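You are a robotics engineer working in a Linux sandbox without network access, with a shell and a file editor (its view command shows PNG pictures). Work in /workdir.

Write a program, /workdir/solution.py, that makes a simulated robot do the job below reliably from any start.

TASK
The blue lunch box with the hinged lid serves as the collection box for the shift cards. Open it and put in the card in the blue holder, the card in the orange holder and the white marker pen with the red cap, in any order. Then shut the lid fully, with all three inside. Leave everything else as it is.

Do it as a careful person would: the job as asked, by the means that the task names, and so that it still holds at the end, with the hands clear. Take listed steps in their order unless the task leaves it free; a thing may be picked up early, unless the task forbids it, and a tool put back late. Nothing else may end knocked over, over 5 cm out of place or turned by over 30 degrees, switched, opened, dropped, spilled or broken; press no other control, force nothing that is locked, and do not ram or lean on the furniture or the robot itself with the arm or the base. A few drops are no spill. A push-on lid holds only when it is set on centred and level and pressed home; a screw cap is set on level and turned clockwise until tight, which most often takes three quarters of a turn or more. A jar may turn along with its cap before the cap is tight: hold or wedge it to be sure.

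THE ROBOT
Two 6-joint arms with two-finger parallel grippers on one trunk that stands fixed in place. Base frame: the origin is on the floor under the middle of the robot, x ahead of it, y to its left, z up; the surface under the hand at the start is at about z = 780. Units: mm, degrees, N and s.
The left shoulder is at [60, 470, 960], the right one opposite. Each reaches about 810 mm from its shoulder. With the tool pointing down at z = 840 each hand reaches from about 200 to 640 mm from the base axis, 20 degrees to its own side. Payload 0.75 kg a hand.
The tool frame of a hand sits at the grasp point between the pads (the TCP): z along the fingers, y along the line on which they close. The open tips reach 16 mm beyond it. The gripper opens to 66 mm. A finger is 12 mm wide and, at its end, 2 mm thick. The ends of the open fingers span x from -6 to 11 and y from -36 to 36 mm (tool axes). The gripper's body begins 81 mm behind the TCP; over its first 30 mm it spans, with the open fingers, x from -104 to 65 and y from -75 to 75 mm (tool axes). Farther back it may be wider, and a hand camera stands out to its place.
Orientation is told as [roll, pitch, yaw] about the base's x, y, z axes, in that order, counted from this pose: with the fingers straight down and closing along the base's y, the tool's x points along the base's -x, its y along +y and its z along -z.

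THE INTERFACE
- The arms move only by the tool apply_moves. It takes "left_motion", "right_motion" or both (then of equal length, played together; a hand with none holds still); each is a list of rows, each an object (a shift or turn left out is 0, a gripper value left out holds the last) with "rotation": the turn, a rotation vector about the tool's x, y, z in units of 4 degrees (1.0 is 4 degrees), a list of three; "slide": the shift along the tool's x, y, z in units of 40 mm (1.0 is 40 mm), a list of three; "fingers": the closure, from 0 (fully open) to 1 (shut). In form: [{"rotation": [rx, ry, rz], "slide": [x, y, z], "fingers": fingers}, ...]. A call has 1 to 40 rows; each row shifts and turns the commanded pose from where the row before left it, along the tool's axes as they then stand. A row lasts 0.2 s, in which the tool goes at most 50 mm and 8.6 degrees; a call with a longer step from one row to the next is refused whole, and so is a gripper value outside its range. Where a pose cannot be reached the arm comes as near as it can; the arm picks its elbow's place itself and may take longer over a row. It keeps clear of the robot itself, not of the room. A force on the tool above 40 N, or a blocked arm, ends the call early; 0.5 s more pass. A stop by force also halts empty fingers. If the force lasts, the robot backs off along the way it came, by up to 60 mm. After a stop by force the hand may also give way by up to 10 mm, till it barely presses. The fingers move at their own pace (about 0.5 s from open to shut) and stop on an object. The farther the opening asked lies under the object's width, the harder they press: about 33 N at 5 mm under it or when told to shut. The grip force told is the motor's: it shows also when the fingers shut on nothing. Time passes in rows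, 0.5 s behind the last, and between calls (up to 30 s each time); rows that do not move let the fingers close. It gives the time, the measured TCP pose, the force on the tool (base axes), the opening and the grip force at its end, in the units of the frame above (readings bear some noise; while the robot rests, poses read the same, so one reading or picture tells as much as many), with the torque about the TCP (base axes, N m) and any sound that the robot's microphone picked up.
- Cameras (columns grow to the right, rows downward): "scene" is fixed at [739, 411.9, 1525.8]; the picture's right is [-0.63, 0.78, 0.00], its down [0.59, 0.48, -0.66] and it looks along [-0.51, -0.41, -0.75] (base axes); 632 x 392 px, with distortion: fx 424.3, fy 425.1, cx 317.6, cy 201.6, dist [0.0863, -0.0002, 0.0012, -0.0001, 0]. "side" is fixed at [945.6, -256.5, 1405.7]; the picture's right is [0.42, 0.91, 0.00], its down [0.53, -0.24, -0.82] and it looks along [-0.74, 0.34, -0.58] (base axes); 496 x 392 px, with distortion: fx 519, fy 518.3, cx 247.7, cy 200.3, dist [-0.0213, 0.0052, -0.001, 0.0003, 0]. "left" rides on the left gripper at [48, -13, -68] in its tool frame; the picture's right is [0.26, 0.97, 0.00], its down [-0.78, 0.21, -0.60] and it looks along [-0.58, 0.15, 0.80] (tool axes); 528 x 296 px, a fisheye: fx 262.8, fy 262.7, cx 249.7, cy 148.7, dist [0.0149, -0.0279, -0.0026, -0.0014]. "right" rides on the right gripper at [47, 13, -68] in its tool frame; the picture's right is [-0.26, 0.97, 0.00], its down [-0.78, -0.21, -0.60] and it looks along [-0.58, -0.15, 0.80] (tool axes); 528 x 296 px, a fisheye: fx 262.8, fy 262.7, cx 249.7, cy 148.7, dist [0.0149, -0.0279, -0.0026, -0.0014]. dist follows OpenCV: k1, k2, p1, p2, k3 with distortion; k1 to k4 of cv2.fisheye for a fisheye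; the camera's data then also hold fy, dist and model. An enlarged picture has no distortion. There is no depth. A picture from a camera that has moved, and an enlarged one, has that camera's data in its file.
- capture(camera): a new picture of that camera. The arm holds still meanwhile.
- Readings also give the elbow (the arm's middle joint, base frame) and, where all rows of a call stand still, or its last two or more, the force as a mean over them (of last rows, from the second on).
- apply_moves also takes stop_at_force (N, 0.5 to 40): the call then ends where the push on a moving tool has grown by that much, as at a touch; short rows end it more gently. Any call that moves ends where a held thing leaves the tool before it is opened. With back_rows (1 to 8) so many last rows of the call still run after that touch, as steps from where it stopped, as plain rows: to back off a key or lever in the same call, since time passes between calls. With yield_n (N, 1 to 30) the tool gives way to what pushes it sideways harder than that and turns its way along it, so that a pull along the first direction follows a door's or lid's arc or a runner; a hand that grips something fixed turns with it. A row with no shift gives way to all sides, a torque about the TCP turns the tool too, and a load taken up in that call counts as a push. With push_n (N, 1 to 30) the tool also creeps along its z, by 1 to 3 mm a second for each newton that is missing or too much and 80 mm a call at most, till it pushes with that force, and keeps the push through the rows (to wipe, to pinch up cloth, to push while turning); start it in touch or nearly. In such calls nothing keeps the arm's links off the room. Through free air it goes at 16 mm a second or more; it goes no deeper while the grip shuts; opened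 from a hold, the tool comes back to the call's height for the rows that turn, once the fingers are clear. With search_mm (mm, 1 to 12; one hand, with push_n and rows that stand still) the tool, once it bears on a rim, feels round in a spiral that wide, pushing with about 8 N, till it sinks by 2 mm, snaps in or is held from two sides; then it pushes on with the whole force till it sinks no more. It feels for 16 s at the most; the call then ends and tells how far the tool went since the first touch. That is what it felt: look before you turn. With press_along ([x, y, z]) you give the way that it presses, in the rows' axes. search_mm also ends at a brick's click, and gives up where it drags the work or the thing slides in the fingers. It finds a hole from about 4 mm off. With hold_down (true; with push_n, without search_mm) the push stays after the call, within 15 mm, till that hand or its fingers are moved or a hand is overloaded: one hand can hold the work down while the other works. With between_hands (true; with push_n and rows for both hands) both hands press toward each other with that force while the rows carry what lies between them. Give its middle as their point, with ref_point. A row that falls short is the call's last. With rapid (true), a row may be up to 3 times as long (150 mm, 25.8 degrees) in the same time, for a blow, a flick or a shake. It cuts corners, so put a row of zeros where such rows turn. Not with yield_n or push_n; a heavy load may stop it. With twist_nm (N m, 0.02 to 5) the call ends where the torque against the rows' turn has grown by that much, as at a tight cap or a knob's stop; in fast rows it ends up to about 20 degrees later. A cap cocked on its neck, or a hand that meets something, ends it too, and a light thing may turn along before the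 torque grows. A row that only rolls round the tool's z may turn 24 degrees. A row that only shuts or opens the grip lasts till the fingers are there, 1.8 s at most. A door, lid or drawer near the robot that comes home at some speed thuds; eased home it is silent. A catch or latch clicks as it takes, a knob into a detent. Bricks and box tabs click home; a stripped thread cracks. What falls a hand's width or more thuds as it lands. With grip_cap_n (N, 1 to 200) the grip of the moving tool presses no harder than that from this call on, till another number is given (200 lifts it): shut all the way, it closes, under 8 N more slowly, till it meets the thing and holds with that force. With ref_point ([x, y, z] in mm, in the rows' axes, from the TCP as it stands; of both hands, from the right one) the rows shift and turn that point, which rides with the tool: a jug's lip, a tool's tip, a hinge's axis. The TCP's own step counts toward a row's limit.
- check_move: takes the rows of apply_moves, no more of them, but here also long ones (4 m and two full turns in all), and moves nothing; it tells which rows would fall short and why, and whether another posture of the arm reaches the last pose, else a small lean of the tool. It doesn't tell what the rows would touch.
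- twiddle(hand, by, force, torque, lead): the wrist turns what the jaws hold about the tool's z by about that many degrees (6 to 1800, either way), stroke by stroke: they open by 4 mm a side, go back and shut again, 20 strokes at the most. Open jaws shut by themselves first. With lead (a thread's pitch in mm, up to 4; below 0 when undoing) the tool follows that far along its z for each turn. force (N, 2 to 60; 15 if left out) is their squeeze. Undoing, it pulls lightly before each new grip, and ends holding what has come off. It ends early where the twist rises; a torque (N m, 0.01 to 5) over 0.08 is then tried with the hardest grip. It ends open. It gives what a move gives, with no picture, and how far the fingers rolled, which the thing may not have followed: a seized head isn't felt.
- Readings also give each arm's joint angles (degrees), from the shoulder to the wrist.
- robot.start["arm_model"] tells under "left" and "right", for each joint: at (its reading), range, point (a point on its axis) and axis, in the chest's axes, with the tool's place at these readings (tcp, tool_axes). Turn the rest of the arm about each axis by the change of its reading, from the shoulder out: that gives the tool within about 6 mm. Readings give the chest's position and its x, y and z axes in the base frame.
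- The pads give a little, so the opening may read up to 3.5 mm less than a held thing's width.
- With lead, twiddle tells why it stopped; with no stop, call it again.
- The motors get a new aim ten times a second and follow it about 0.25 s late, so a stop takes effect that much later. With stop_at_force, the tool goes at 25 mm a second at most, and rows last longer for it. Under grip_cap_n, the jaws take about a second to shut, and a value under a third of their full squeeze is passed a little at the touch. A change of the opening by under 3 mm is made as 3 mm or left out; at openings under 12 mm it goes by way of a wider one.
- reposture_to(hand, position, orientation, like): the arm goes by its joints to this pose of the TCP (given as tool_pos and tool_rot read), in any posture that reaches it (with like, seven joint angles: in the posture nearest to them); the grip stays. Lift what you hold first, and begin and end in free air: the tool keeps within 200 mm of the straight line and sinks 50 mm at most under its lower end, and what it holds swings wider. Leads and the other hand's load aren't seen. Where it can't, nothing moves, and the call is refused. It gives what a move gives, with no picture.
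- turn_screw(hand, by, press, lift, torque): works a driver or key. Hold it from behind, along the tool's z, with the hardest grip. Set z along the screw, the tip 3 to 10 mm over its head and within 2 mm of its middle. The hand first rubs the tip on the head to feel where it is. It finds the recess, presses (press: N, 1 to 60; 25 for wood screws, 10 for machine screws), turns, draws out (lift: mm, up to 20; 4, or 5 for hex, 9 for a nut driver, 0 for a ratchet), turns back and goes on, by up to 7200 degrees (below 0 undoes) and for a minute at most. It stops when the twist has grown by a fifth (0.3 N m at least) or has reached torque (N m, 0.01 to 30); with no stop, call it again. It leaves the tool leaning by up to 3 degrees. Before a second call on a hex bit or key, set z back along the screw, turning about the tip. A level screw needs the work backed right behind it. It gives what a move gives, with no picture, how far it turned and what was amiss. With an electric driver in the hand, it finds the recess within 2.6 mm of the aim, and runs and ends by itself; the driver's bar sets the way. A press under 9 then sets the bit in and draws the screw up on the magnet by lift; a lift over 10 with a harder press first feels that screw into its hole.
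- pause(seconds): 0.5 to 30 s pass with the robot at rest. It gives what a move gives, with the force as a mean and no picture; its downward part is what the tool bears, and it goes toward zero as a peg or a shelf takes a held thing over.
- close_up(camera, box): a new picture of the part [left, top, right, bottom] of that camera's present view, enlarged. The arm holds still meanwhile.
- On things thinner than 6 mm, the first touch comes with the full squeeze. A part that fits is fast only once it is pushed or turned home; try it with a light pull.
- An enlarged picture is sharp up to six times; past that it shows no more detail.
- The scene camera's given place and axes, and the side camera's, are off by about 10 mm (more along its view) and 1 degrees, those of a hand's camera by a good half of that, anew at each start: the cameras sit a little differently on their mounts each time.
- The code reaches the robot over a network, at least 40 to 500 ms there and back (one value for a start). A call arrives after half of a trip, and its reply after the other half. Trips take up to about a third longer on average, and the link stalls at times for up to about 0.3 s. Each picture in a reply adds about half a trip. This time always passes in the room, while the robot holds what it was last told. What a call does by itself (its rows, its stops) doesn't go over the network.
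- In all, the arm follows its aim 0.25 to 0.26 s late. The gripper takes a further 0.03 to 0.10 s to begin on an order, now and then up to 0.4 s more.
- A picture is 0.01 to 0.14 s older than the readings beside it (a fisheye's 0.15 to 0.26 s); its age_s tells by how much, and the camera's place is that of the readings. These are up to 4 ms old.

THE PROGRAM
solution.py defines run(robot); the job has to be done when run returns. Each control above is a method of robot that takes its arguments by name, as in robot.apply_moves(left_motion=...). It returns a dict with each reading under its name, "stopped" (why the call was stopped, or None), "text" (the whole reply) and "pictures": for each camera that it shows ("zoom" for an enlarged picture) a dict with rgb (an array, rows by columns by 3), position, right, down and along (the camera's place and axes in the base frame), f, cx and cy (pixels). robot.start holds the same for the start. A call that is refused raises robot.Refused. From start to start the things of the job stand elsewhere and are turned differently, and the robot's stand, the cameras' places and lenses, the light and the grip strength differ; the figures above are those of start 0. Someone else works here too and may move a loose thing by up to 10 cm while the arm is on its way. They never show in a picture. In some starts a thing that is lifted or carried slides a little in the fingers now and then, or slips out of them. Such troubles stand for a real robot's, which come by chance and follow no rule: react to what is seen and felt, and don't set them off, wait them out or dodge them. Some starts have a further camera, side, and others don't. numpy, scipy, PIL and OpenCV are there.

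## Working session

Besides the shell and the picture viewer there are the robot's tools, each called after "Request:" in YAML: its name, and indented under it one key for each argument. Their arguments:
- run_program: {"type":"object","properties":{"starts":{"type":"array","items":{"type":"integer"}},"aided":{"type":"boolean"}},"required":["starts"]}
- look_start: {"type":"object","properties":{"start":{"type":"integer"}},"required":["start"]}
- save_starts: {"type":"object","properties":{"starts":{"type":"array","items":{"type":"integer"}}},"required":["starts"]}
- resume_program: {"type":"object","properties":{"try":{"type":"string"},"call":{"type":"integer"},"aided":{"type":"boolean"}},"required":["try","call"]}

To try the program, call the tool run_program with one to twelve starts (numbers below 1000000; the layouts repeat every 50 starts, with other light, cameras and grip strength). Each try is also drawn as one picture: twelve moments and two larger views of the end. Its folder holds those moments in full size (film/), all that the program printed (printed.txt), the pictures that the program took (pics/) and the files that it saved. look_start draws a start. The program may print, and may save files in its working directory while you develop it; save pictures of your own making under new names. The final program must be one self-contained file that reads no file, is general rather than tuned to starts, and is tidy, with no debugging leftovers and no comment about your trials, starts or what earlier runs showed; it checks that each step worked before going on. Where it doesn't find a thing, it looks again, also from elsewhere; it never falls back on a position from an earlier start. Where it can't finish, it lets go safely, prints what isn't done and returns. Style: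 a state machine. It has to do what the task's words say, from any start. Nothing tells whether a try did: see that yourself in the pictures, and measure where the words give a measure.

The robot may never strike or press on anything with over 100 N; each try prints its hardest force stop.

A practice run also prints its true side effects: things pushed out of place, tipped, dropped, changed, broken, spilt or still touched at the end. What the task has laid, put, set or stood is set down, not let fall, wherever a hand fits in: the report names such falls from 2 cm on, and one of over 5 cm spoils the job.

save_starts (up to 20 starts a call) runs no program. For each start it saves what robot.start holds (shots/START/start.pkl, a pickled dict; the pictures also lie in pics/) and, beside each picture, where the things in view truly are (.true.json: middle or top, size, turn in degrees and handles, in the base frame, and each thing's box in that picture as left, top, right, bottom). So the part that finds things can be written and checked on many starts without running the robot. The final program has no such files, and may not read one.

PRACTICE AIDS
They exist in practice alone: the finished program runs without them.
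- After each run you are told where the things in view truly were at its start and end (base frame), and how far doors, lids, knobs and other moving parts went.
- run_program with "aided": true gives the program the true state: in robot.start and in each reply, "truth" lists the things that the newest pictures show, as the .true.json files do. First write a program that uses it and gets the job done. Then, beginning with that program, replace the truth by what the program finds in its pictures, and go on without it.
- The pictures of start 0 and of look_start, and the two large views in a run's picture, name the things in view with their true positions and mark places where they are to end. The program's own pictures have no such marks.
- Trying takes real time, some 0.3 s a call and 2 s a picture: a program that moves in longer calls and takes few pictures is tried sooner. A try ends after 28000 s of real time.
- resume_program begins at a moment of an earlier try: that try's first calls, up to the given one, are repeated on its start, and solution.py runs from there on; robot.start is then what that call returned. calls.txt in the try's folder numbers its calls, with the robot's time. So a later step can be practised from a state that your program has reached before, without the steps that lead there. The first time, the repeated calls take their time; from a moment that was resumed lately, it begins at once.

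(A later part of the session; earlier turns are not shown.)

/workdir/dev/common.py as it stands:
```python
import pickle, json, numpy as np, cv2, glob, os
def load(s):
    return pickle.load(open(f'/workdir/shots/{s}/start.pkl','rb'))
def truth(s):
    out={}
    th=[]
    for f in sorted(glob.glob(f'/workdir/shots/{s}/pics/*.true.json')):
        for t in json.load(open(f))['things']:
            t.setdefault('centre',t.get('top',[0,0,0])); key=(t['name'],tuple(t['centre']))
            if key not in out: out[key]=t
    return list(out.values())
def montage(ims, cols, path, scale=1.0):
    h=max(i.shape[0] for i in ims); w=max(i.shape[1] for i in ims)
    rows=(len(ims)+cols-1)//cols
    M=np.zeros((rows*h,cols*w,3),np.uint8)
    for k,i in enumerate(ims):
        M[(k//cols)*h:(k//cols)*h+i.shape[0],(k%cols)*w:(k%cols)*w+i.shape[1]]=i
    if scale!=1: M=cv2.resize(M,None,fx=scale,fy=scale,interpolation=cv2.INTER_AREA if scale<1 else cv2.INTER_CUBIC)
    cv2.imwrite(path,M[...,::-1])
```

View /workdir/tmp/m3.png

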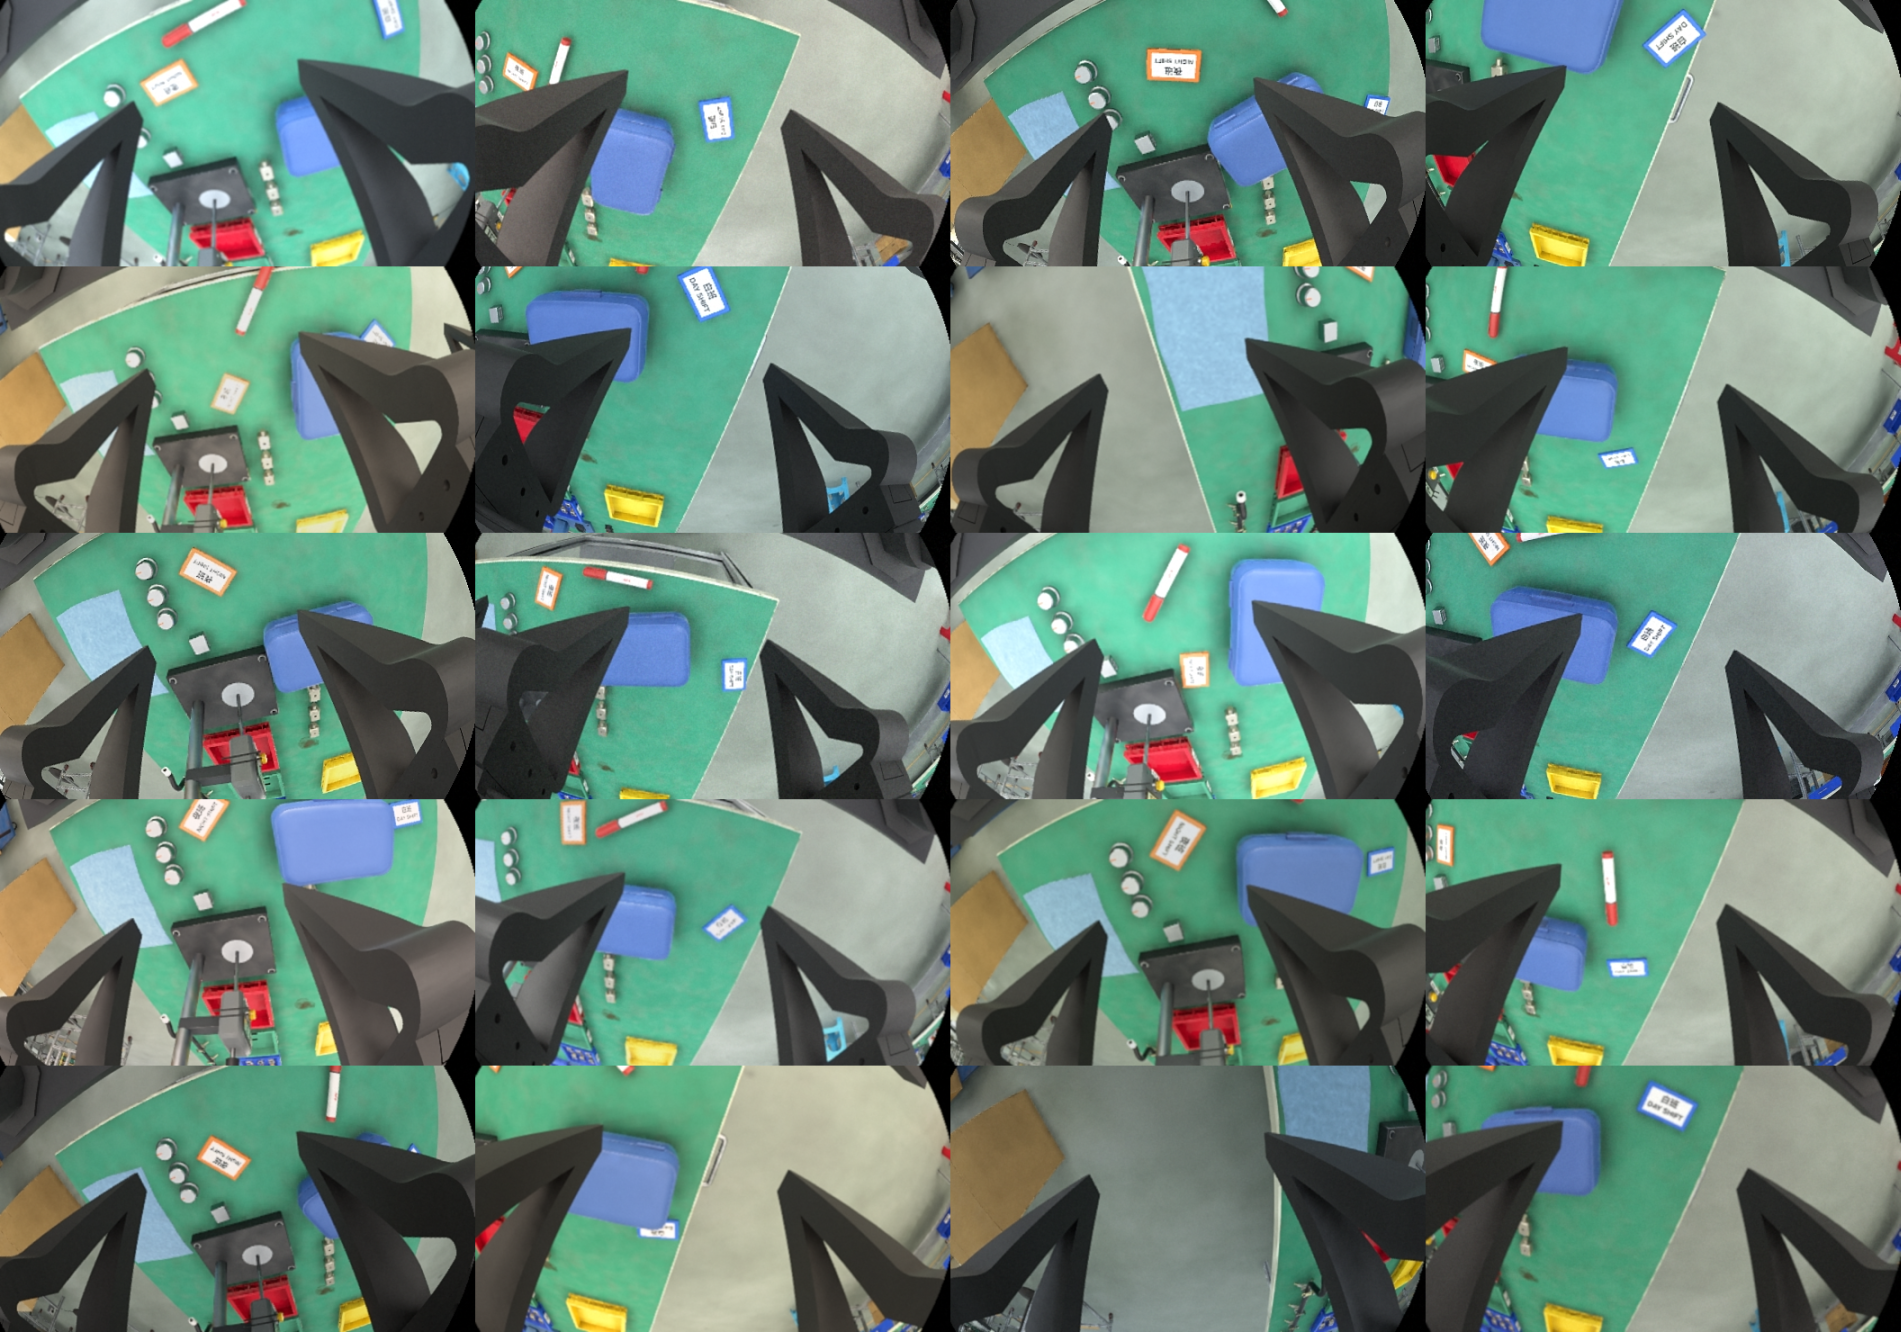

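View /workdir/tmp/m4.png

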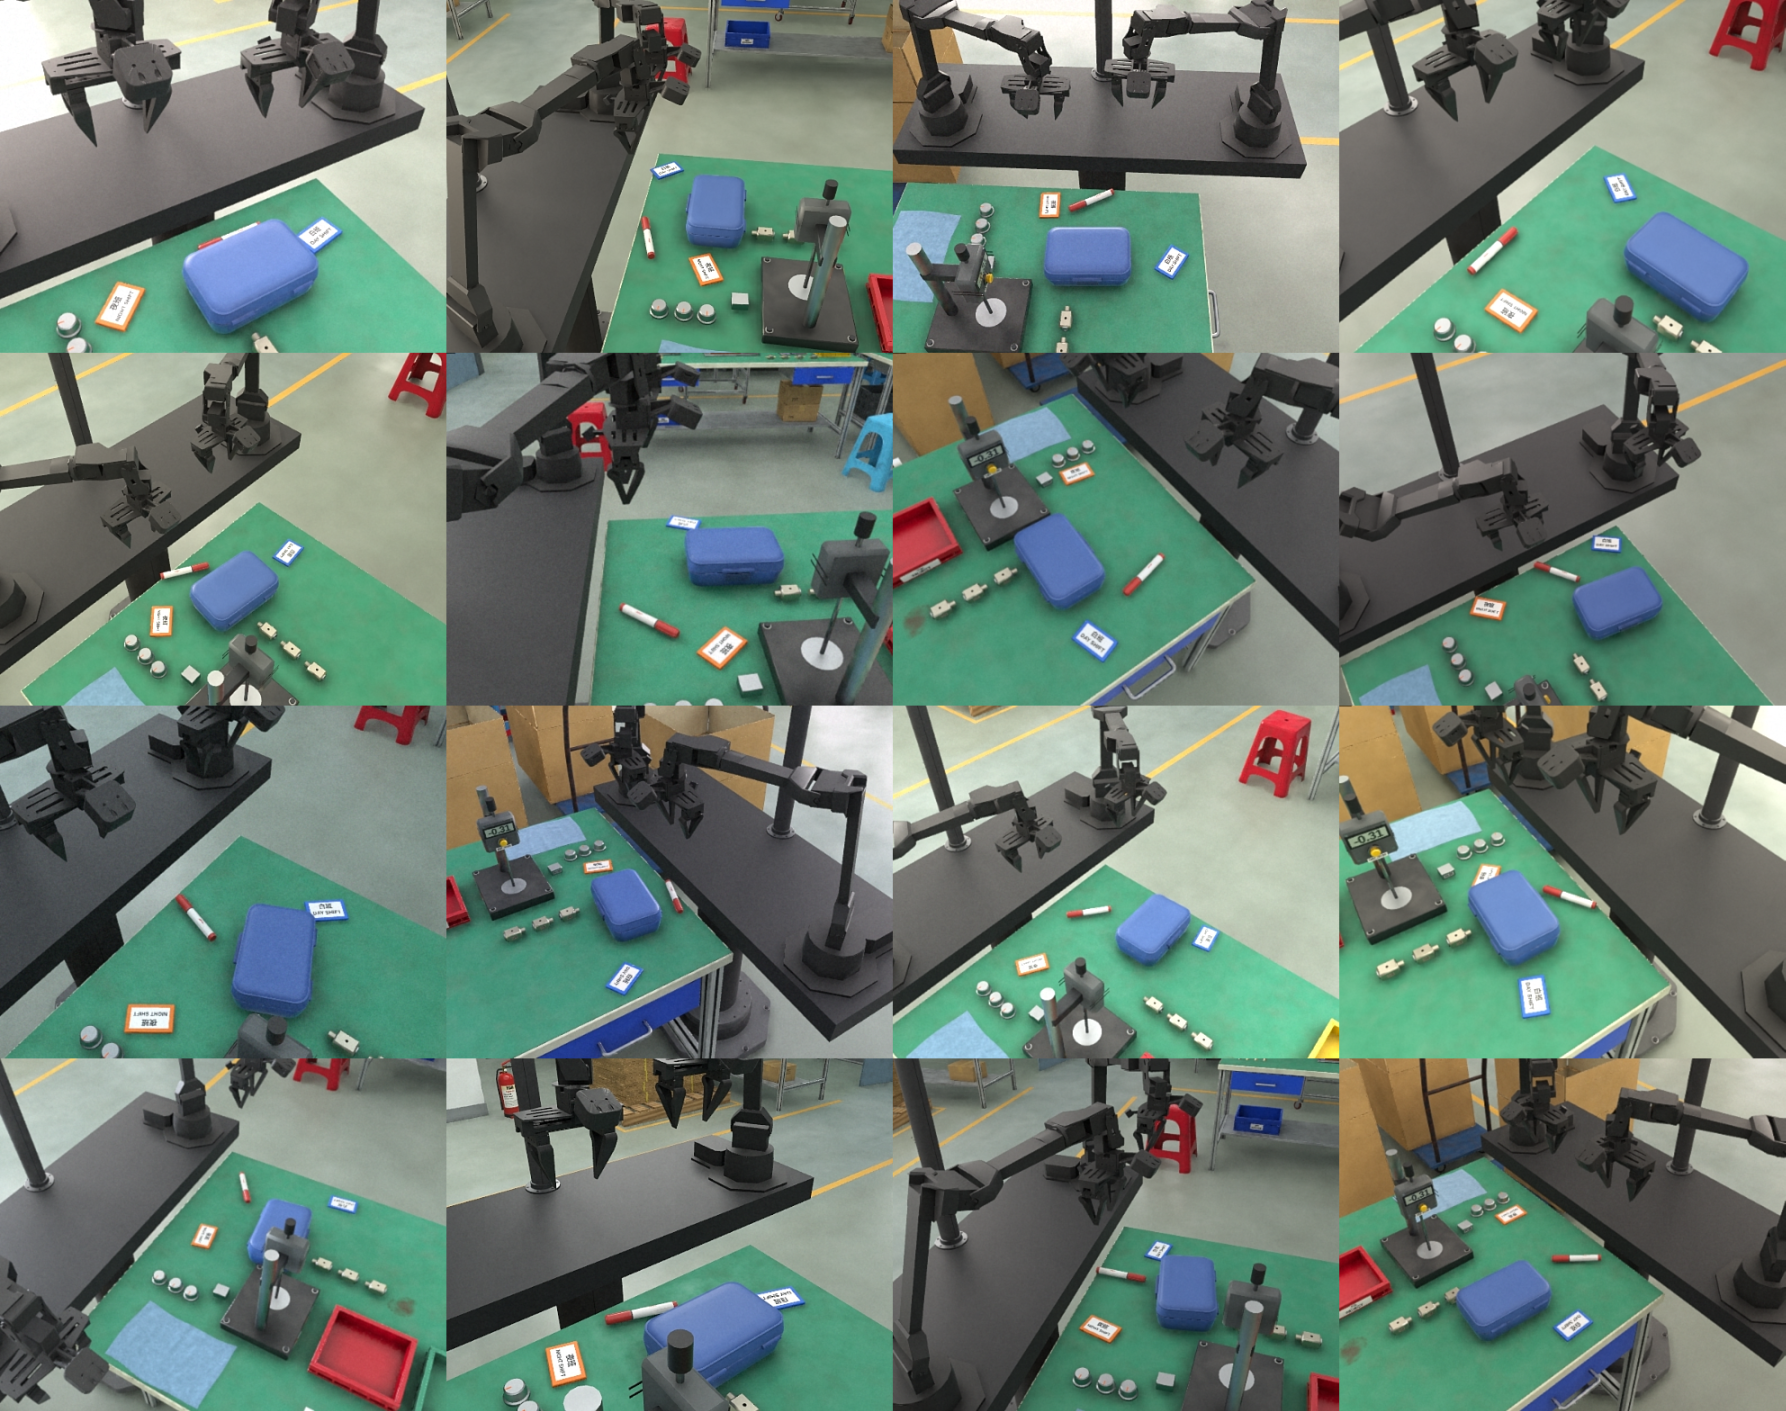

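```bash
cd /workdir; cp solution.py dev/exp010.py; cat > solution.py <<'E'
import numpy as np, pickle
def proj(p,X):
    d=np.asarray(X,float)-p['position']; c=np.array([d@p['right'],d@p['down'],d@p['along']])
    return np.array([p['cx']+p['f']*c[0]/c[2],p['cy']+p['f']*c[1]/c[2]]),p['f']/c[2]
def run(robot):
    T=robot.start['truth']; out={}
    def zoom(tag,cam,X,half):
        p=robot.start['pictures'].get(cam)
        if p is None: return
        u,k=proj(p,X); H,W=p['rgb'].shape[:2]; hw=half*k*W/H; hh=half*k
        b=[int(np.clip(u[0]-hw,0,W)),int(np.clip(u[1]-hh,0,H)),int(np.clip(u[0]+hw,0,W)),int(np.clip(u[1]+hh,0,H))]
        try: out[tag,cam]=robot.close_up(camera=cam,box=b)['pictures']['zoom']
        except robot.Refused as e: print(e)
    lid=[t for t in T if 'pivot' in t and 'lid' in t['name']][0]
    for cam in('scene','side'):
        zoom('box',cam,np.array(lid['centre'])-[0,0,30],135)
    pen=[t for t in T if t['name']=='marker pen']
    if pen: zoom('pen','scene',pen[0]['centre'],75)
    c=[t for t in T if t['name']=='shift card holder']
    if c: zoom('card','scene',c[-1]['centre'],60)
    rows=[{'fingers':1}]*3
    robot.apply_moves(left_motion=rows,right_motion=rows)
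    for h in('left','right'): out['shut',h]=robot.capture(camera=h)['pictures'][h]
    pickle.dump(out,open('zooms.pkl','wb'))
E
```

```text
(no output)
```

Request:
run_program:
  starts: [0,1,2,3,4,5,6,7,8,9,10,11]
  aided: true

```text
start 0: the program ran to its end; ended at 4 s after 7 calls; force stops 0; side effects: none; picture: runs/011_start0/film.png
truly, at the start (base frame, mm): second lunch box lid middle [524.0, 66.0, 847.0], turned to -0.0 degrees (shut 0.0, open 105.0); shift card holder middle [343.0, 211.0, 783.0], turned -168.0 degrees; shift card holder middle [367.0, -190.0, 783.0], turned -82.0 degrees; marker pen middle [287.0, -99.0, 789.0], turned -80.0 degrees; steel hob knob middle [349.0, -292.0, 792.0], turned 176.0 degrees; steel hob knob middle [401.0, -291.0, 792.0], turned -180.0 degrees; lunch box middle [527.0, 66.0, 801.0], turned -90.0 degrees; steel hob knob middle [448.0, -292.0, 792.0], turned -177.0 degrees; height gauge set key middle [650.0, -181.0, 977.0], slid to -0.0 (shut 0.0, open 5.0); height gauge plunger middle [650.0, -210.0, 1004.0], slid to -0.0 (shut 0.0, open 60.0); 20 mm gauge block middle [515.0, -250.0, 790.0], turned -176.0 degrees; drilled valve casting middle [607.0, -79.0, 792.0], turned 180.0 degrees
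truly, at the end (base frame, mm): second lunch box lid middle [524.0, 66.0, 847.0], turned to -0.0 degrees (shut 0.0, open 105.0); shift card holder middle [343.0, 211.0, 783.0], turned -168.0 degrees; shift card holder middle [367.0, -190.0, 783.0], turned -82.0 degrees; marker pen middle [287.0, -99.0, 789.0], turned -80.0 degrees; steel hob knob middle [349.0, -292.0, 792.0], turned 176.0 degrees; steel hob knob middle [401.0, -291.0, 792.0], turned -180.0 degrees; lunch box middle [527.0, 66.0, 801.0], turned -90.0 degrees; steel hob knob middle [448.0, -292.0, 792.0], turned -177.0 degrees; height gauge set key middle [650.0, -181.0, 977.0], slid to -0.0 (shut 0.0, open 5.0); height gauge plunger middle [650.0, -210.0, 1004.0], slid to -0.0 (shut 0.0, open 60.0); 20 mm gauge block middle [515.0, -250.0, 790.0], turned -176.0 degrees; drilled valve casting middle [607.0, -79.0, 792.0], turned 180.0 degrees
truly, parts that move: second lunch box lid turns from 0 (shut) to 105 (open) degrees: -0 at the start, -0 to -0 on the way, -0 at the end; height gauge set key slides from 0 (shut) to 5 (open) mm: -0 at the start, -0 to -0 on the way, -0 at the end; height gauge plunger slides from 0 (shut) to 60 (open) mm: -0 at the start, -0 to -0 on the way, -0 at the end

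start 1: the program ran to its end; ended at 3 s after 7 calls; force stops 0; side effects: none; picture: runs/011_start1/film.png
truly, at the start (base frame, mm): second lunch box lid middle [389.0, 32.0, 847.0], turned to -0.0 degrees (shut 0.0, open 105.0); shift card holder middle [527.0, 213.0, 783.0], turned 50.0 degrees; shift card holder middle [367.0, -153.0, 783.0], turned -159.0 degrees; marker pen middle [223.0, 29.0, 789.0], turned 89.0 degrees; lunch box middle [392.0, 32.0, 801.0], turned -89.0 degrees; steel hob knob middle [299.0, -292.0, 792.0], turned 176.0 degrees; steel hob knob middle [351.0, -291.0, 792.0], turned -180.0 degrees; height gauge set key middle [600.0, -181.0, 977.0], slid to -0.0 (shut 0.0, open 5.0); height gauge plunger middle [600.0, -210.0, 1004.0], slid to -0.0 (shut 0.0, open 60.0); steel hob knob middle [398.0, -292.0, 792.0], turned -177.0 degrees; 20 mm gauge block middle [465.0, -250.0, 790.0], turned -176.0 degrees; drilled valve casting middle [557.0, -6.0, 792.0], turned -180.0 degrees
truly, at the end (base frame, mm): second lunch box lid middle [389.0, 32.0, 847.0], turned to -0.0 degrees (shut 0.0, open 105.0); shift card holder middle [527.0, 213.0, 783.0], turned 50.0 degrees; shift card holder middle [367.0, -153.0, 783.0], turned -159.0 degrees; marker pen middle [223.0, 29.0, 789.0], turned 89.0 degrees; lunch box middle [392.0, 32.0, 801.0], turned -89.0 degrees; steel hob knob middle [299.0, -292.0, 792.0], turned 176.0 degrees; steel hob knob middle [351.0, -291.0, 792.0], turned -180.0 degrees; height gauge set key middle [600.0, -181.0, 977.0], slid to -0.0 (shut 0.0, open 5.0); height gauge plunger middle [600.0, -210.0, 1004.0], slid to -0.0 (shut 0.0, open 60.0); steel hob knob middle [398.0, -292.0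, 792.0], turned -177.0 degrees; 20 mm gauge block middle [465.0, -250.0, 790.0], turned -176.0 degrees; drilled valve casting middle [557.0, -6.0, 792.0], turned -180.0 degrees
truly, parts that move: second lunch box lid turns from 0 (shut) to 105 (open) degrees: -0 at the start, -0 to -0 on the way, -0 at the end; height gauge set key slides from 0 (shut) to 5 (open) mm: -0 at the start, -0 to -0 on the way, -0 at the end; height gauge plunger slides from 0 (shut) to 60 (open) mm: -0 at the start, -0 to -0 on the way, -0 at the end

start 2: the program ran to its end; ended at 3 s after 7 calls; force stops 0; side effects: none; picture: runs/011_start2/film.png
truly, at the start (base frame, mm): second lunch box lid middle [552.0, 14.0, 847.0], turned to -0.0 degrees (shut 0.0, open 105.0); shift card holder middle [437.0, 159.0, 783.0], turned -157.0 degrees; shift card holder middle [414.0, -234.0, 783.0], turned 66.0 degrees; marker pen middle [402.0, -140.0, 789.0], turned -18.0 degrees; steel hob knob middle [349.0, -342.0, 792.0], turned 176.0 degrees; steel hob knob middle [401.0, -341.0, 792.0], turned -180.0 degrees; lunch box middle [552.0, 17.0, 801.0], turned -3.0 degrees; steel hob knob middle [448.0, -342.0, 792.0], turned -177.0 degrees; height gauge set key middle [650.0, -231.0, 977.0], slid to -0.0 (shut 0.0, open 5.0); height gauge plunger middle [650.0, -260.0, 1004.0], slid to -0.0 (shut 0.0, open 60.0); 20 mm gauge block middle [515.0, -300.0, 790.0], turned -176.0 degrees
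truly, at the end (base frame, mm): second lunch box lid middle [552.0, 14.0, 847.0], turned to -0.0 degrees (shut 0.0, open 105.0); shift card holder middle [437.0, 159.0, 783.0], turned -157.0 degrees; shift card holder middle [414.0, -234.0, 783.0], turned 66.0 degrees; marker pen middle [402.0, -140.0, 789.0], turned -18.0 degrees; steel hob knob middle [349.0, -342.0, 792.0], turned 176.0 degrees; steel hob knob middle [401.0, -341.0, 792.0], turned -180.0 degrees; lunch box middle [552.0, 17.0, 801.0], turned -3.0 degrees; steel hob knob middle [448.0, -342.0, 792.0], turned -177.0 degrees; height gauge set key middle [650.0, -231.0, 977.0], slid to -0.0 (shut 0.0, open 5.0); height gauge plunger middle [650.0, -260.0, 1004.0], slid to -0.0 (shut 0.0, open 60.0); 20 mm gauge block middle [515.0, -300.0, 790.0], turned -176.0 degrees
truly, parts that move: second lunch box lid turns from 0 (shut) to 105 (open) degrees: -0 at the start, -0 to -0 on the way, -0 at the end; height gauge set key slides from 0 (shut) to 5 (open) mm: -0 at the start, -0 to -0 on the way, -0 at the end; height gauge plunger slides from 0 (shut) to 60 (open) mm: -0 at the start, -0 to -0 on the way, -0 at the end

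start 3: the program ran to its end; ended at 6 s after 7 calls; force stops 0; side effects: none; picture: runs/011_start3/film.png
truly, at the start (base frame, mm): second lunch box lid middle [490.0, -33.0, 847.0], turned to -0.0 degrees (shut 0.0, open 105.0); shift card holder middle [391.0, 239.0, 783.0], turned -7.0 degrees; shift card holder middle [371.0, -177.0, 783.0], turned -95.0 degrees; marker pen middle [334.0, 74.0, 789.0], turned 47.0 degrees; steel hob knob middle [349.0, -292.0, 792.0], turned 176.0 degrees; steel hob knob middle [401.0, -291.0, 792.0], turned -180.0 degrees; lunch box middle [493.0, -33.0, 801.0], turned -92.0 degrees; steel hob knob middle [448.0, -292.0, 792.0], turned -177.0 degrees; height gauge plunger middle [650.0, -210.0, 1004.0], slid to -0.0 (shut 0.0, open 60.0); height gauge set key middle [650.0, -181.0, 977.0], slid to -0.0 (shut 0.0, open 5.0); 20 mm gauge block middle [515.0, -250.0, 790.0], turned -176.0 degrees
truly, at the end (base frame, mm): second lunch box lid middle [490.0, -33.0, 847.0], turned to -0.0 degrees (shut 0.0, open 105.0); shift card holder middle [391.0, 239.0, 783.0], turned -7.0 degrees; shift card holder middle [371.0, -177.0, 783.0], turned -95.0 degrees; marker pen middle [334.0, 74.0, 789.0], turned 47.0 degrees; steel hob knob middle [349.0, -292.0, 792.0], turned 176.0 degrees; steel hob knob middle [401.0, -291.0, 792.0], turned -180.0 degrees; lunch box middle [493.0, -33.0, 801.0], turned -92.0 degrees; steel hob knob middle [448.0, -292.0, 792.0], turned -177.0 degrees; height gauge plunger middle [650.0, -210.0, 1004.0], slid to -0.0 (shut 0.0, open 60.0); height gauge set key middle [650.0, -181.0, 977.0], slid to -0.0 (shut 0.0, open 5.0); 20 mm gauge block middle [515.0, -250.0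, 790.0], turned -176.0 degrees
truly, parts that move: second lunch box lid turns from 0 (shut) to 105 (open) degrees: -0 at the start, -0 to -0 on the way, -0 at the end; height gauge plunger slides from 0 (shut) to 60 (open) mm: -0 at the start, -0 to -0 on the way, -0 at the end; height gauge set key slides from 0 (shut) to 5 (open) mm: -0 at the start, -0 to -0 on the way, -0 at the end

start 4: the program ran to its end; ended at 5 s after 7 calls; force stops 0; side effects: none; picture: runs/011_start4/film.png
truly, at the start (base frame, mm): second lunch box lid middle [500.0, 32.0, 847.0], turned to -0.0 degrees (shut 0.0, open 105.0); shift card holder middle [542.0, 303.0, 783.0], turned 72.0 degrees; shift card holder middle [343.0, -99.0, 783.0], turned -112.0 degrees; marker pen middle [247.0, 67.0, 789.0], turned -156.0 degrees; height gauge set key middle [600.0, -131.0, 977.0], slid to -0.0 (shut 0.0, open 5.0); height gauge plunger middle [600.0, -160.0, 1004.0], slid to -0.0 (shut 0.0, open 60.0); steel hob knob middle [299.0, -242.0, 792.0], turned 176.0 degrees; steel hob knob middle [351.0, -241.0, 792.0], turned -180.0 degrees; steel hob knob middle [398.0, -242.0, 792.0], turned -177.0 degrees; 20 mm gauge block middle [465.0, -200.0, 790.0], turned -176.0 degrees; lunch box middle [497.0, 31.0, 801.0], turned 107.0 degrees
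truly, at the end (base frame, mm): second lunch box lid middle [500.0, 32.0, 847.0], turned to -0.0 degrees (shut 0.0, open 105.0); shift card holder middle [542.0, 303.0, 783.0], turned 72.0 degrees; shift card holder middle [343.0, -99.0, 783.0], turned -112.0 degrees; marker pen middle [247.0, 67.0, 789.0], turned -156.0 degrees; height gauge set key middle [600.0, -131.0, 977.0], slid to -0.0 (shut 0.0, open 5.0); height gauge plunger middle [600.0, -160.0, 1004.0], slid to -0.0 (shut 0.0, open 60.0); steel hob knob middle [299.0, -242.0, 792.0], turned 176.0 degrees; steel hob knob middle [351.0, -241.0, 792.0], turned -180.0 degrees; steel hob knob middle [398.0, -242.0, 792.0], turned -177.0 degrees; 20 mm gauge block middle [465.0, -200.0, 790.0], turned -176.0 degrees; lunch box middle [497.0, 31.0, 801.0], turned 107.0 degrees
truly, parts that move: second lunch box lid turns from 0 (shut) to 105 (open) degrees: -0 at the start, -0 to -0 on the way, -0 at the end; height gauge set key slides from 0 (shut) to 5 (open) mm: -0 at the start, -0 to -0 on the way, -0 at the end; height gauge plunger slides from 0 (shut) to 60 (open) mm: -0 at the start, -0 to -0 on the way, -0 at the end

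start 5: the program ran to its end; ended at 4 s after 7 calls; force stops 0; side effects: none; picture: runs/011_start5/film.png
truly, at the start (base frame, mm): second lunch box lid middle [363.0, 4.0, 847.0], turned to -0.0 degrees (shut 0.0, open 105.0); shift card holder middle [425.0, 184.0, 783.0], turned 107.0 degrees; shift card holder middle [339.0, -174.0, 783.0], turned -123.0 degrees; marker pen middle [247.0, -39.0, 789.0], turned -86.0 degrees; lunch box middle [360.0, 5.0, 801.0], turned 82.0 degrees; steel hob knob middle [299.0, -292.0, 792.0], turned 176.0 degrees; height gauge set key middle [600.0, -181.0, 977.0], slid to -0.0 (shut 0.0, open 5.0); height gauge plunger middle [600.0, -210.0, 1004.0], slid to -0.0 (shut 0.0, open 60.0); steel hob knob middle [351.0, -291.0, 792.0], turned -180.0 degrees; drilled valve casting middle [499.0, -38.0, 792.0], turned 180.0 degrees; steel hob knob middle [398.0, -292.0, 792.0], turned -177.0 degrees; 20 mm gauge block middle [465.0, -250.0, 790.0], turned -176.0 degrees; drilled valve casting middle [574.0, -39.0, 792.0], turned 180.0 degrees
truly, at the end (base frame, mm): second lunch box lid middle [363.0, 4.0, 847.0], turned to -0.0 degrees (shut 0.0, open 105.0); shift card holder middle [425.0, 184.0, 783.0], turned 107.0 degrees; shift card holder middle [339.0, -174.0, 783.0], turned -123.0 degrees; marker pen middle [247.0, -39.0, 789.0], turned -86.0 degrees; lunch box middle [360.0, 5.0, 801.0], turned 82.0 degrees; steel hob knob middle [299.0, -292.0, 792.0], turned 176.0 degrees; height gauge set key middle [600.0, -181.0, 977.0], slid to -0.0 (shut 0.0, open 5.0); height gauge plunger middle [600.0, -210.0, 1004.0], slid to -0.0 (shut 0.0, open 60.0); steel hob knob middle [351.0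, -291.0, 792.0], turned -180.0 degrees; drilled valve casting middle [499.0, -38.0, 792.0], turned 180.0 degrees; steel hob knob middle [398.0, -292.0, 792.0], turned -177.0 degrees; 20 mm gauge block middle [465.0, -250.0, 790.0], turned -176.0 degrees; drilled valve casting middle [574.0, -39.0, 792.0], turned 180.0 degrees
truly, parts that move: second lunch box lid turns from 0 (shut) to 105 (open) degrees: -0 at the start, -0 to -0 on the way, -0 at the end; height gauge set key slides from 0 (shut) to 5 (open) mm: -0 at the start, -0 to -0 on the way, -0 at the end; height gauge plunger slides from 0 (shut) to 60 (open) mm: -0 at the start, -0 to -0 on the way, -0 at the end

start 6: the program ran to its end; ended at 3 s after 7 calls; force stops 0; side effects: none; picture: runs/011_start6/film.png
truly, at the start (base frame, mm): second lunch box lid middle [368.0, 66.0, 847.0], turned to -0.0 degrees (shut 0.0, open 105.0); shift card holder middle [374.0, 258.0, 783.0], turned -30.0 degrees; shift card holder middle [253.0, -185.0, 783.0], turned -137.0 degrees; marker pen middle [219.0, -52.0, 789.0], turned 83.0 degrees; lunch box middle [371.0, 66.0, 801.0], turned -93.0 degrees; height gauge set key middle [600.0, -181.0, 977.0], slid to -0.0 (shut 0.0, open 5.0); steel hob knob middle [299.0, -292.0, 792.0], turned 176.0 degrees; height gauge plunger middle [600.0, -210.0, 1004.0], slid to -0.0 (shut 0.0, open 60.0); steel hob knob middle [351.0, -291.0, 792.0], turned -180.0 degrees; drilled valve casting middle [499.0, -38.0, 792.0], turned 180.0 degrees; steel hob knob middle [398.0, -292.0, 792.0], turned -177.0 degrees; 20 mm gauge block middle [465.0, -250.0, 790.0], turned -176.0 degrees; drilled valve casting middle [574.0, -39.0, 792.0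], turned 180.0 degrees; main bench right drawer middle [520.0, 164.0, 666.0], slid to 0.0 (shut 0.0, open 320.0)
truly, at the end (base frame, mm): second lunch box lid middle [368.0, 66.0, 847.0], turned to -0.0 degrees (shut 0.0, open 105.0); shift card holder middle [374.0, 258.0, 783.0], turned -30.0 degrees; shift card holder middle [253.0, -185.0, 783.0], turned -137.0 degrees; marker pen middle [219.0, -52.0, 789.0], turned 83.0 degrees; lunch box middle [371.0, 66.0, 801.0], turned -93.0 degrees; height gauge set key middle [600.0, -181.0, 977.0], slid to -0.0 (shut 0.0, open 5.0); steel hob knob middle [299.0, -292.0, 792.0], turned 176.0 degrees; height gauge plunger middle [600.0, -210.0, 1004.0], slid to -0.0 (shut 0.0, open 60.0); steel hob knob middle [351.0, -291.0, 792.0], turned -180.0 degrees; drilled valve casting middle [499.0, -38.0, 792.0], turned 180.0 degrees; steel hob knob middle [398.0, -292.0, 792.0], turned -177.0 degrees; 20 mm gauge block middle [465.0, -250.0, 790.0], turned -176.0 degrees; drilled valve casting middle [574.0, -39.0, 792.0], turned 180.0 degrees; main bench right drawer middle [520.0, 164.0, 666.0], slid to 0.0 (shut 0.0, open 320.0)
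truly, parts that move: second lunch box lid turns from 0 (shut) to 105 (open) degrees: -0 at the start, -0 to -0 on the way, -0 at the end; height gauge set key slides from 0 (shut) to 5 (open) mm: -0 at the start, -0 to -0 on the way, -0 at the end; height gauge plunger slides from 0 (shut) to 60 (open) mm: -0 at the start, -0 to -0 on the way, -0 at the end; main bench right drawer slides from 0 (shut) to 320 (open) mm: 0 at the start, 0 to 0 on the way, 0 at the end

start 7: the program ran to its end; ended at 5 s after 7 calls; force stops 0; side effects: none; picture: runs/011_start7/film.png
truly, at the start (base frame, mm): second lunch box lid middle [392.0, 10.0, 847.0], turned to -0.0 degrees (shut 0.0, open 105.0); shift card holder middle [251.0, 148.0, 783.0], turned -21.0 degrees; shift card holder middle [388.0, -174.0, 783.0], turned -36.0 degrees; marker pen middle [274.0, -65.0, 789.0], turned -70.0 degrees; height gauge plunger middle [600.0, -210.0, 1004.0], slid to -0.0 (shut 0.0, open 60.0); height gauge set key middle [600.0, -181.0, 977.0], slid to -0.0 (shut 0.0, open 5.0); steel hob knob middle [299.0, -292.0, 792.0], turned 176.0 degrees; steel hob knob middle [351.0, -291.0, 792.0], turned -180.0 degrees; steel hob knob middle [398.0, -292.0, 792.0], turned -177.0 degrees; lunch box middle [395.0, 10.0, 801.0], turned -90.0 degrees; 20 mm gauge block middle [465.0, -250.0, 790.0], turned -176.0 degrees; drilled valve casting middle [512.0, -38.0, 792.0], turned 180.0 degrees; drilled valve casting middle [587.0, -39.0, 792.0], turned 180.0 degrees; cotton rag middle [437.0, -452.0, 781.0], its own corners [[571.0, -364.0, 781.0], [314.0, -359.0, 782.0], [307.0, -531.0, 781.0], [563.0, -536.0, 781.0]], 100% lying open
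truly, at the end (base frame, mm): second lunch box lid middle [392.0, 10.0, 847.0], turned to -0.0 degrees (shut 0.0, open 105.0); shift card holder middle [251.0, 148.0, 783.0], turned -21.0 degrees; shift card holder middle [388.0, -174.0, 783.0], turned -36.0 degrees; marker pen middle [274.0, -65.0, 789.0], turned -70.0 degrees; height gauge plunger middle [600.0, -210.0, 1004.0], slid to -0.0 (shut 0.0, open 60.0); height gauge set key middle [600.0, -181.0, 977.0], slid to -0.0 (shut 0.0, open 5.0); steel hob knob middle [299.0, -292.0, 792.0], turned 176.0 degrees; steel hob knob middle [351.0, -291.0, 792.0], turned -180.0 degrees; steel hob knob middle [398.0, -292.0, 792.0], turned -177.0 degrees; lunch box middle [395.0, 10.0, 801.0], turned -90.0 degrees; 20 mm gauge block middle [465.0, -250.0, 790.0], turned -176.0 degrees; drilled valve casting middle [512.0, -38.0, 792.0], turned 180.0 degrees; drilled valve casting middle [587.0, -39.0, 792.0], turned 180.0 degrees; cotton rag middle [437.0, -452.0, 781.0], its own corners [[571.0, -364.0, 781.0], [314.0, -359.0, 782.0], [307.0, -531.0, 781.0], [563.0, -536.0, 781.0]], 100% lying open
truly, parts that move: second lunch box lid turns from 0 (shut) to 105 (open) degrees: -0 at the start, -0 to -0 on the way, -0 at the end; height gauge plunger slides from 0 (shut) to 60 (open) mm: -0 at the start, -0 to -0 on the way, -0 at the end; height gauge set key slides from 0 (shut) to 5 (open) mm: -0 at the start, -0 to -0 on the way, -0 at the end

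start 8: the program ran to its end; ended at 5 s after 7 calls; force stops 0; side effects: none; picture: runs/011_start8/film.png
truly, at the start (base frame, mm): second lunch box lid middle [480.0, 13.0, 847.0], turned to -0.0 degrees (shut 0.0, open 105.0); shift card holder middle [412.0, 149.0, 783.0], turned -135.0 degrees; shift card holder middle [477.0, -180.0, 783.0], turned 146.0 degrees; marker pen middle [295.0, -96.0, 789.0], turned 147.0 degrees; lunch box middle [480.0, 16.0, 801.0], turned -1.0 degrees; steel hob knob middle [349.0, -342.0, 792.0], turned 176.0 degrees; steel hob knob middle [401.0, -341.0, 792.0], turned -180.0 degrees; height gauge plunger middle [650.0, -260.0, 1004.0], slid to -0.0 (shut 0.0, open 60.0); height gauge set key middle [650.0, -231.0, 977.0], slid to -0.0 (shut 0.0, open 5.0); steel hob knob middle [448.0, -342.0, 792.0], turned -177.0 degrees; 20 mm gauge block middle [515.0, -300.0, 790.0], turned -176.0 degrees
truly, at the end (base frame, mm): second lunch box lid middle [480.0, 13.0, 847.0], turned to -0.0 degrees (shut 0.0, open 105.0); shift card holder middle [412.0, 149.0, 783.0], turned -135.0 degrees; shift card holder middle [477.0, -180.0, 783.0], turned 146.0 degrees; marker pen middle [295.0, -96.0, 789.0], turned 147.0 degrees; lunch box middle [480.0, 16.0, 801.0], turned -1.0 degrees; steel hob knob middle [349.0, -342.0, 792.0], turned 176.0 degrees; steel hob knob middle [401.0, -341.0, 792.0], turned -180.0 degrees; height gauge plunger middle [650.0, -260.0, 1004.0], slid to -0.0 (shut 0.0, open 60.0); height gauge set key middle [650.0, -231.0, 977.0], slid to -0.0 (shut 0.0, open 5.0); steel hob knob middle [448.0, -342.0, 792.0], turned -177.0 degrees; 20 mm gauge block middle [515.0, -300.0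, 790.0], turned -176.0 degrees
truly, parts that move: second lunch box lid turns from 0 (shut) to 105 (open) degrees: -0 at the start, -0 to -0 on the way, -0 at the end; height gauge plunger slides from 0 (shut) to 60 (open) mm: -0 at the start, -0 to -0 on the way, -0 at the end; height gauge set key slides from 0 (shut) to 5 (open) mm: -0 at the start, -0 to -0 on the way, -0 at the end

start 9: the program ran to its end; ended at 3 s after 7 calls; force stops 0; side effects: none; picture: runs/011_start9/film.png
truly, at the start (base frame, mm): second lunch box lid middle [507.0, -90.0, 847.0], turned to -0.0 degrees (shut 0.0, open 105.0); shift card holder middle [551.0, 119.0, 783.0], turned 11.0 degrees; shift card holder middle [466.0, -230.0, 783.0], turned 180.0 degrees; marker pen middle [325.0, 61.0, 789.0], turned 169.0 degrees; height gauge plunger middle [600.0, -260.0, 1004.0], slid to -0.0 (shut 0.0, open 60.0); height gauge set key middle [600.0, -231.0, 977.0], slid to -0.0 (shut 0.0, open 5.0); steel hob knob middle [299.0, -342.0, 792.0], turned 176.0 degrees; steel hob knob middle [351.0, -341.0, 792.0], turned -180.0 degrees; steel hob knob middle [398.0, -342.0, 792.0], turned -177.0 degrees; 20 mm gauge block middle [465.0, -300.0, 790.0], turned -176.0 degrees; lunch box middle [508.0, -87.0, 801.0], turned -19.0 degrees
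truly, at the end (base frame, mm): second lunch box lid middle [507.0, -90.0, 847.0], turned to -0.0 degrees (shut 0.0, open 105.0); shift card holder middle [551.0, 119.0, 783.0], turned 11.0 degrees; shift card holder middle [466.0, -230.0, 783.0], turned 180.0 degrees; marker pen middle [325.0, 61.0, 789.0], turned 169.0 degrees; height gauge plunger middle [600.0, -260.0, 1004.0], slid to -0.0 (shut 0.0, open 60.0); height gauge set key middle [600.0, -231.0, 977.0], slid to -0.0 (shut 0.0, open 5.0); steel hob knob middle [299.0, -342.0, 792.0], turned 176.0 degrees; steel hob knob middle [351.0, -341.0, 792.0], turned -180.0 degrees; steel hob knob middle [398.0, -342.0, 792.0], turned -177.0 degrees; 20 mm gauge block middle [465.0, -300.0, 790.0], turned -176.0 degrees; lunch box middle [508.0, -87.0, 801.0], turned -19.0 degrees
truly, parts that move: second lunch box lid turns from 0 (shut) to 105 (open) degrees: -0 at the start, -0 to -0 on the way, -0 at the end; height gauge plunger slides from 0 (shut) to 60 (open) mm: -0 at the start, -0 to -0 on the way, -0 at the end; height gauge set key slides from 0 (shut) to 5 (open) mm: -0 at the start, -0 to -0 on the way, -0 at the end

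start 10: the program ran to its end; ended at 4 s after 7 calls; force stops 0; side effects: none; picture: runs/011_start10/film.png
truly, at the start (base frame, mm): second lunch box lid middle [470.0, 51.0, 847.0], turned to -0.0 degrees (shut 0.0, open 105.0); shift card holder middle [382.0, 229.0, 783.0], turned 37.0 degrees; shift card holder middle [338.0, -152.0, 783.0], turned 31.0 degrees; marker pen middle [300.0, 126.0, 789.0], turned 1.0 degrees; steel hob knob middle [299.0, -242.0, 792.0], turned 176.0 degrees; steel hob knob middle [351.0, -241.0, 792.0], turned -180.0 degrees; height gauge set key middle [600.0, -131.0, 977.0], slid to -0.0 (shut 0.0, open 5.0); height gauge plunger middle [600.0, -160.0, 1004.0], slid to -0.0 (shut 0.0, open 60.0); lunch box middle [473.0, 51.0, 801.0], turned -87.0 degrees; steel hob knob middle [398.0, -242.0, 792.0], turned -177.0 degrees; 20 mm gauge block middle [465.0, -200.0, 790.0], turned -176.0 degrees; drilled valve casting middle [605.0, 12.0, 792.0], turned 180.0 degrees; main bench right drawer middle [520.0, 214.0, 666.0], slid to 0.0 (shut 0.0, open 320.0)
truly, at the end (base frame, mm): second lunch box lid middle [470.0, 51.0, 847.0], turned to -0.0 degrees (shut 0.0, open 105.0); shift card holder middle [382.0, 229.0, 783.0], turned 37.0 degrees; shift card holder middle [338.0, -152.0, 783.0], turned 31.0 degrees; marker pen middle [300.0, 126.0, 789.0], turned 1.0 degrees; steel hob knob middle [299.0, -242.0, 792.0], turned 176.0 degrees; steel hob knob middle [351.0, -241.0, 792.0], turned -180.0 degrees; height gauge set key middle [600.0, -131.0, 977.0], slid to -0.0 (shut 0.0, open 5.0); height gauge plunger middle [600.0, -160.0, 1004.0], slid to -0.0 (shut 0.0, open 60.0); lunch box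 middle [473.0, 51.0, 801.0], turned -87.0 degrees; steel hob knob middle [398.0, -242.0, 792.0], turned -177.0 degrees; 20 mm gauge block middle [465.0, -200.0, 790.0], turned -176.0 degrees; drilled valve casting middle [605.0, 12.0, 792.0], turned 180.0 degrees; main bench right drawer middle [520.0, 214.0, 666.0], slid to 0.0 (shut 0.0, open 320.0)
truly, parts that move: second lunch box lid turns from 0 (shut) to 105 (open) degrees: -0 at the start, -0 to -0 on the way, -0 at the end; height gauge set key slides from 0 (shut) to 5 (open) mm: -0 at the start, -0 to -0 on the way, -0 at the end; height gauge plunger slides from 0 (shut) to 60 (open) mm: -0 at the start, -0 to -0 on the way, -0 at the end; main bench right drawer slides from 0 (shut) to 320 (open) mm: 0 at the start, 0 to 0 on the way, 0 at the end

start 11: the program ran to its end; ended at 3 s after 7 calls; force stops 0; side effects: none; picture: runs/011_start11/film.png
truly, at the start (base frame, mm): second lunch box lid middle [447.0, 1.0, 847.0], turned to -0.0 degrees (shut 0.0, open 105.0); shift card holder middle [519.0, 195.0, 783.0], turned -168.0 degrees; shift card holder middle [293.0, -194.0, 783.0], turned 177.0 degrees; marker pen middle [251.0, 16.0, 789.0], turned 101.0 degrees; lunch box middle [447.0, 4.0, 801.0], turned -8.0 degrees; steel hob knob middle [299.0, -342.0, 792.0], turned 176.0 degrees; steel hob knob middle [351.0, -341.0, 792.0], turned -180.0 degrees; height gauge set key middle [600.0, -231.0, 977.0], slid to -0.0 (shut 0.0, open 5.0); height gauge plunger middle [600.0, -260.0, 1004.0], slid to -0.0 (shut 0.0, open 60.0); steel hob knob middle [398.0, -342.0, 792.0], turned -177.0 degrees; 20 mm gauge block middle [465.0, -300.0, 790.0], turned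 -176.0 degrees; drilled valve casting middle [557.0, -128.0, 792.0], turned 180.0 degrees
truly, at the end (base frame, mm): second lunch box lid middle [447.0, 1.0, 847.0], turned to -0.0 degrees (shut 0.0, open 105.0); shift card holder middle [519.0, 195.0, 783.0], turned -168.0 degrees; shift card holder middle [293.0, -194.0, 783.0], turned 177.0 degrees; marker pen middle [251.0, 16.0, 789.0], turned 101.0 degrees; lunch box middle [447.0, 4.0, 801.0], turned -8.0 degrees; steel hob knob middle [299.0, -342.0, 792.0], turned 176.0 degrees; steel hob knob middle [351.0, -341.0, 792.0], turned -180.0 degrees; height gauge set key middle [600.0, -231.0, 977.0], slid to -0.0 (shut 0.0, open 5.0); height gauge plunger middle [600.0, -260.0, 1004.0], slid to -0.0 (shut 0.0, open 60.0); steel hob knob middle [398.0, -342.0, 792.0], turned -177.0 degrees; 20 mm gauge block middle [465.0, -300.0, 790.0], turned -176.0 degrees; drilled valve casting middle [557.0, -128.0, 792.0], turned 180.0 degrees
truly, parts that move: second lunch box lid turns from 0 (shut) to 105 (open) degrees: -0 at the start, -0 to -0 on the way, -0 at the end; height gauge set key slides from 0 (shut) to 5 (open) mm: -0 at the start, -0 to -0 on the way, -0 at the end; height gauge plunger slides from 0 (shut) to 60 (open) mm: -0 at the start, -0 to -0 on the way, -0 at the end
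```

```bash
cd /workdir; python - <<'E'
import sys; sys.path.insert(0,'dev')
from common import *
Z=[pickle.load(open(f'runs/011_start{s}/zooms.pkl','rb')) for s in range(12)]
montage([z['box',c]['rgb'] for z in Z[:6] for c in('scene','side') if ('box',c) in z],4,'tmp/m3.png',0.75)
montage([Z[0]['pen','scene']['rgb'],Z[3]['pen','scene']['rgb'],Z[4]['pen','scene']['rgb'],Z[0]['card','scene']['rgb'],Z[3]['card','scene']['rgb'],Z[4]['card','scene']['rgb']]+[Z[i]['shut',h]['rgb'] for i,h in[(0,'left'),(1,'left'),(2,'right')]],3,'tmp/m4.png',0.8)
E
```

```text
(no output)
```

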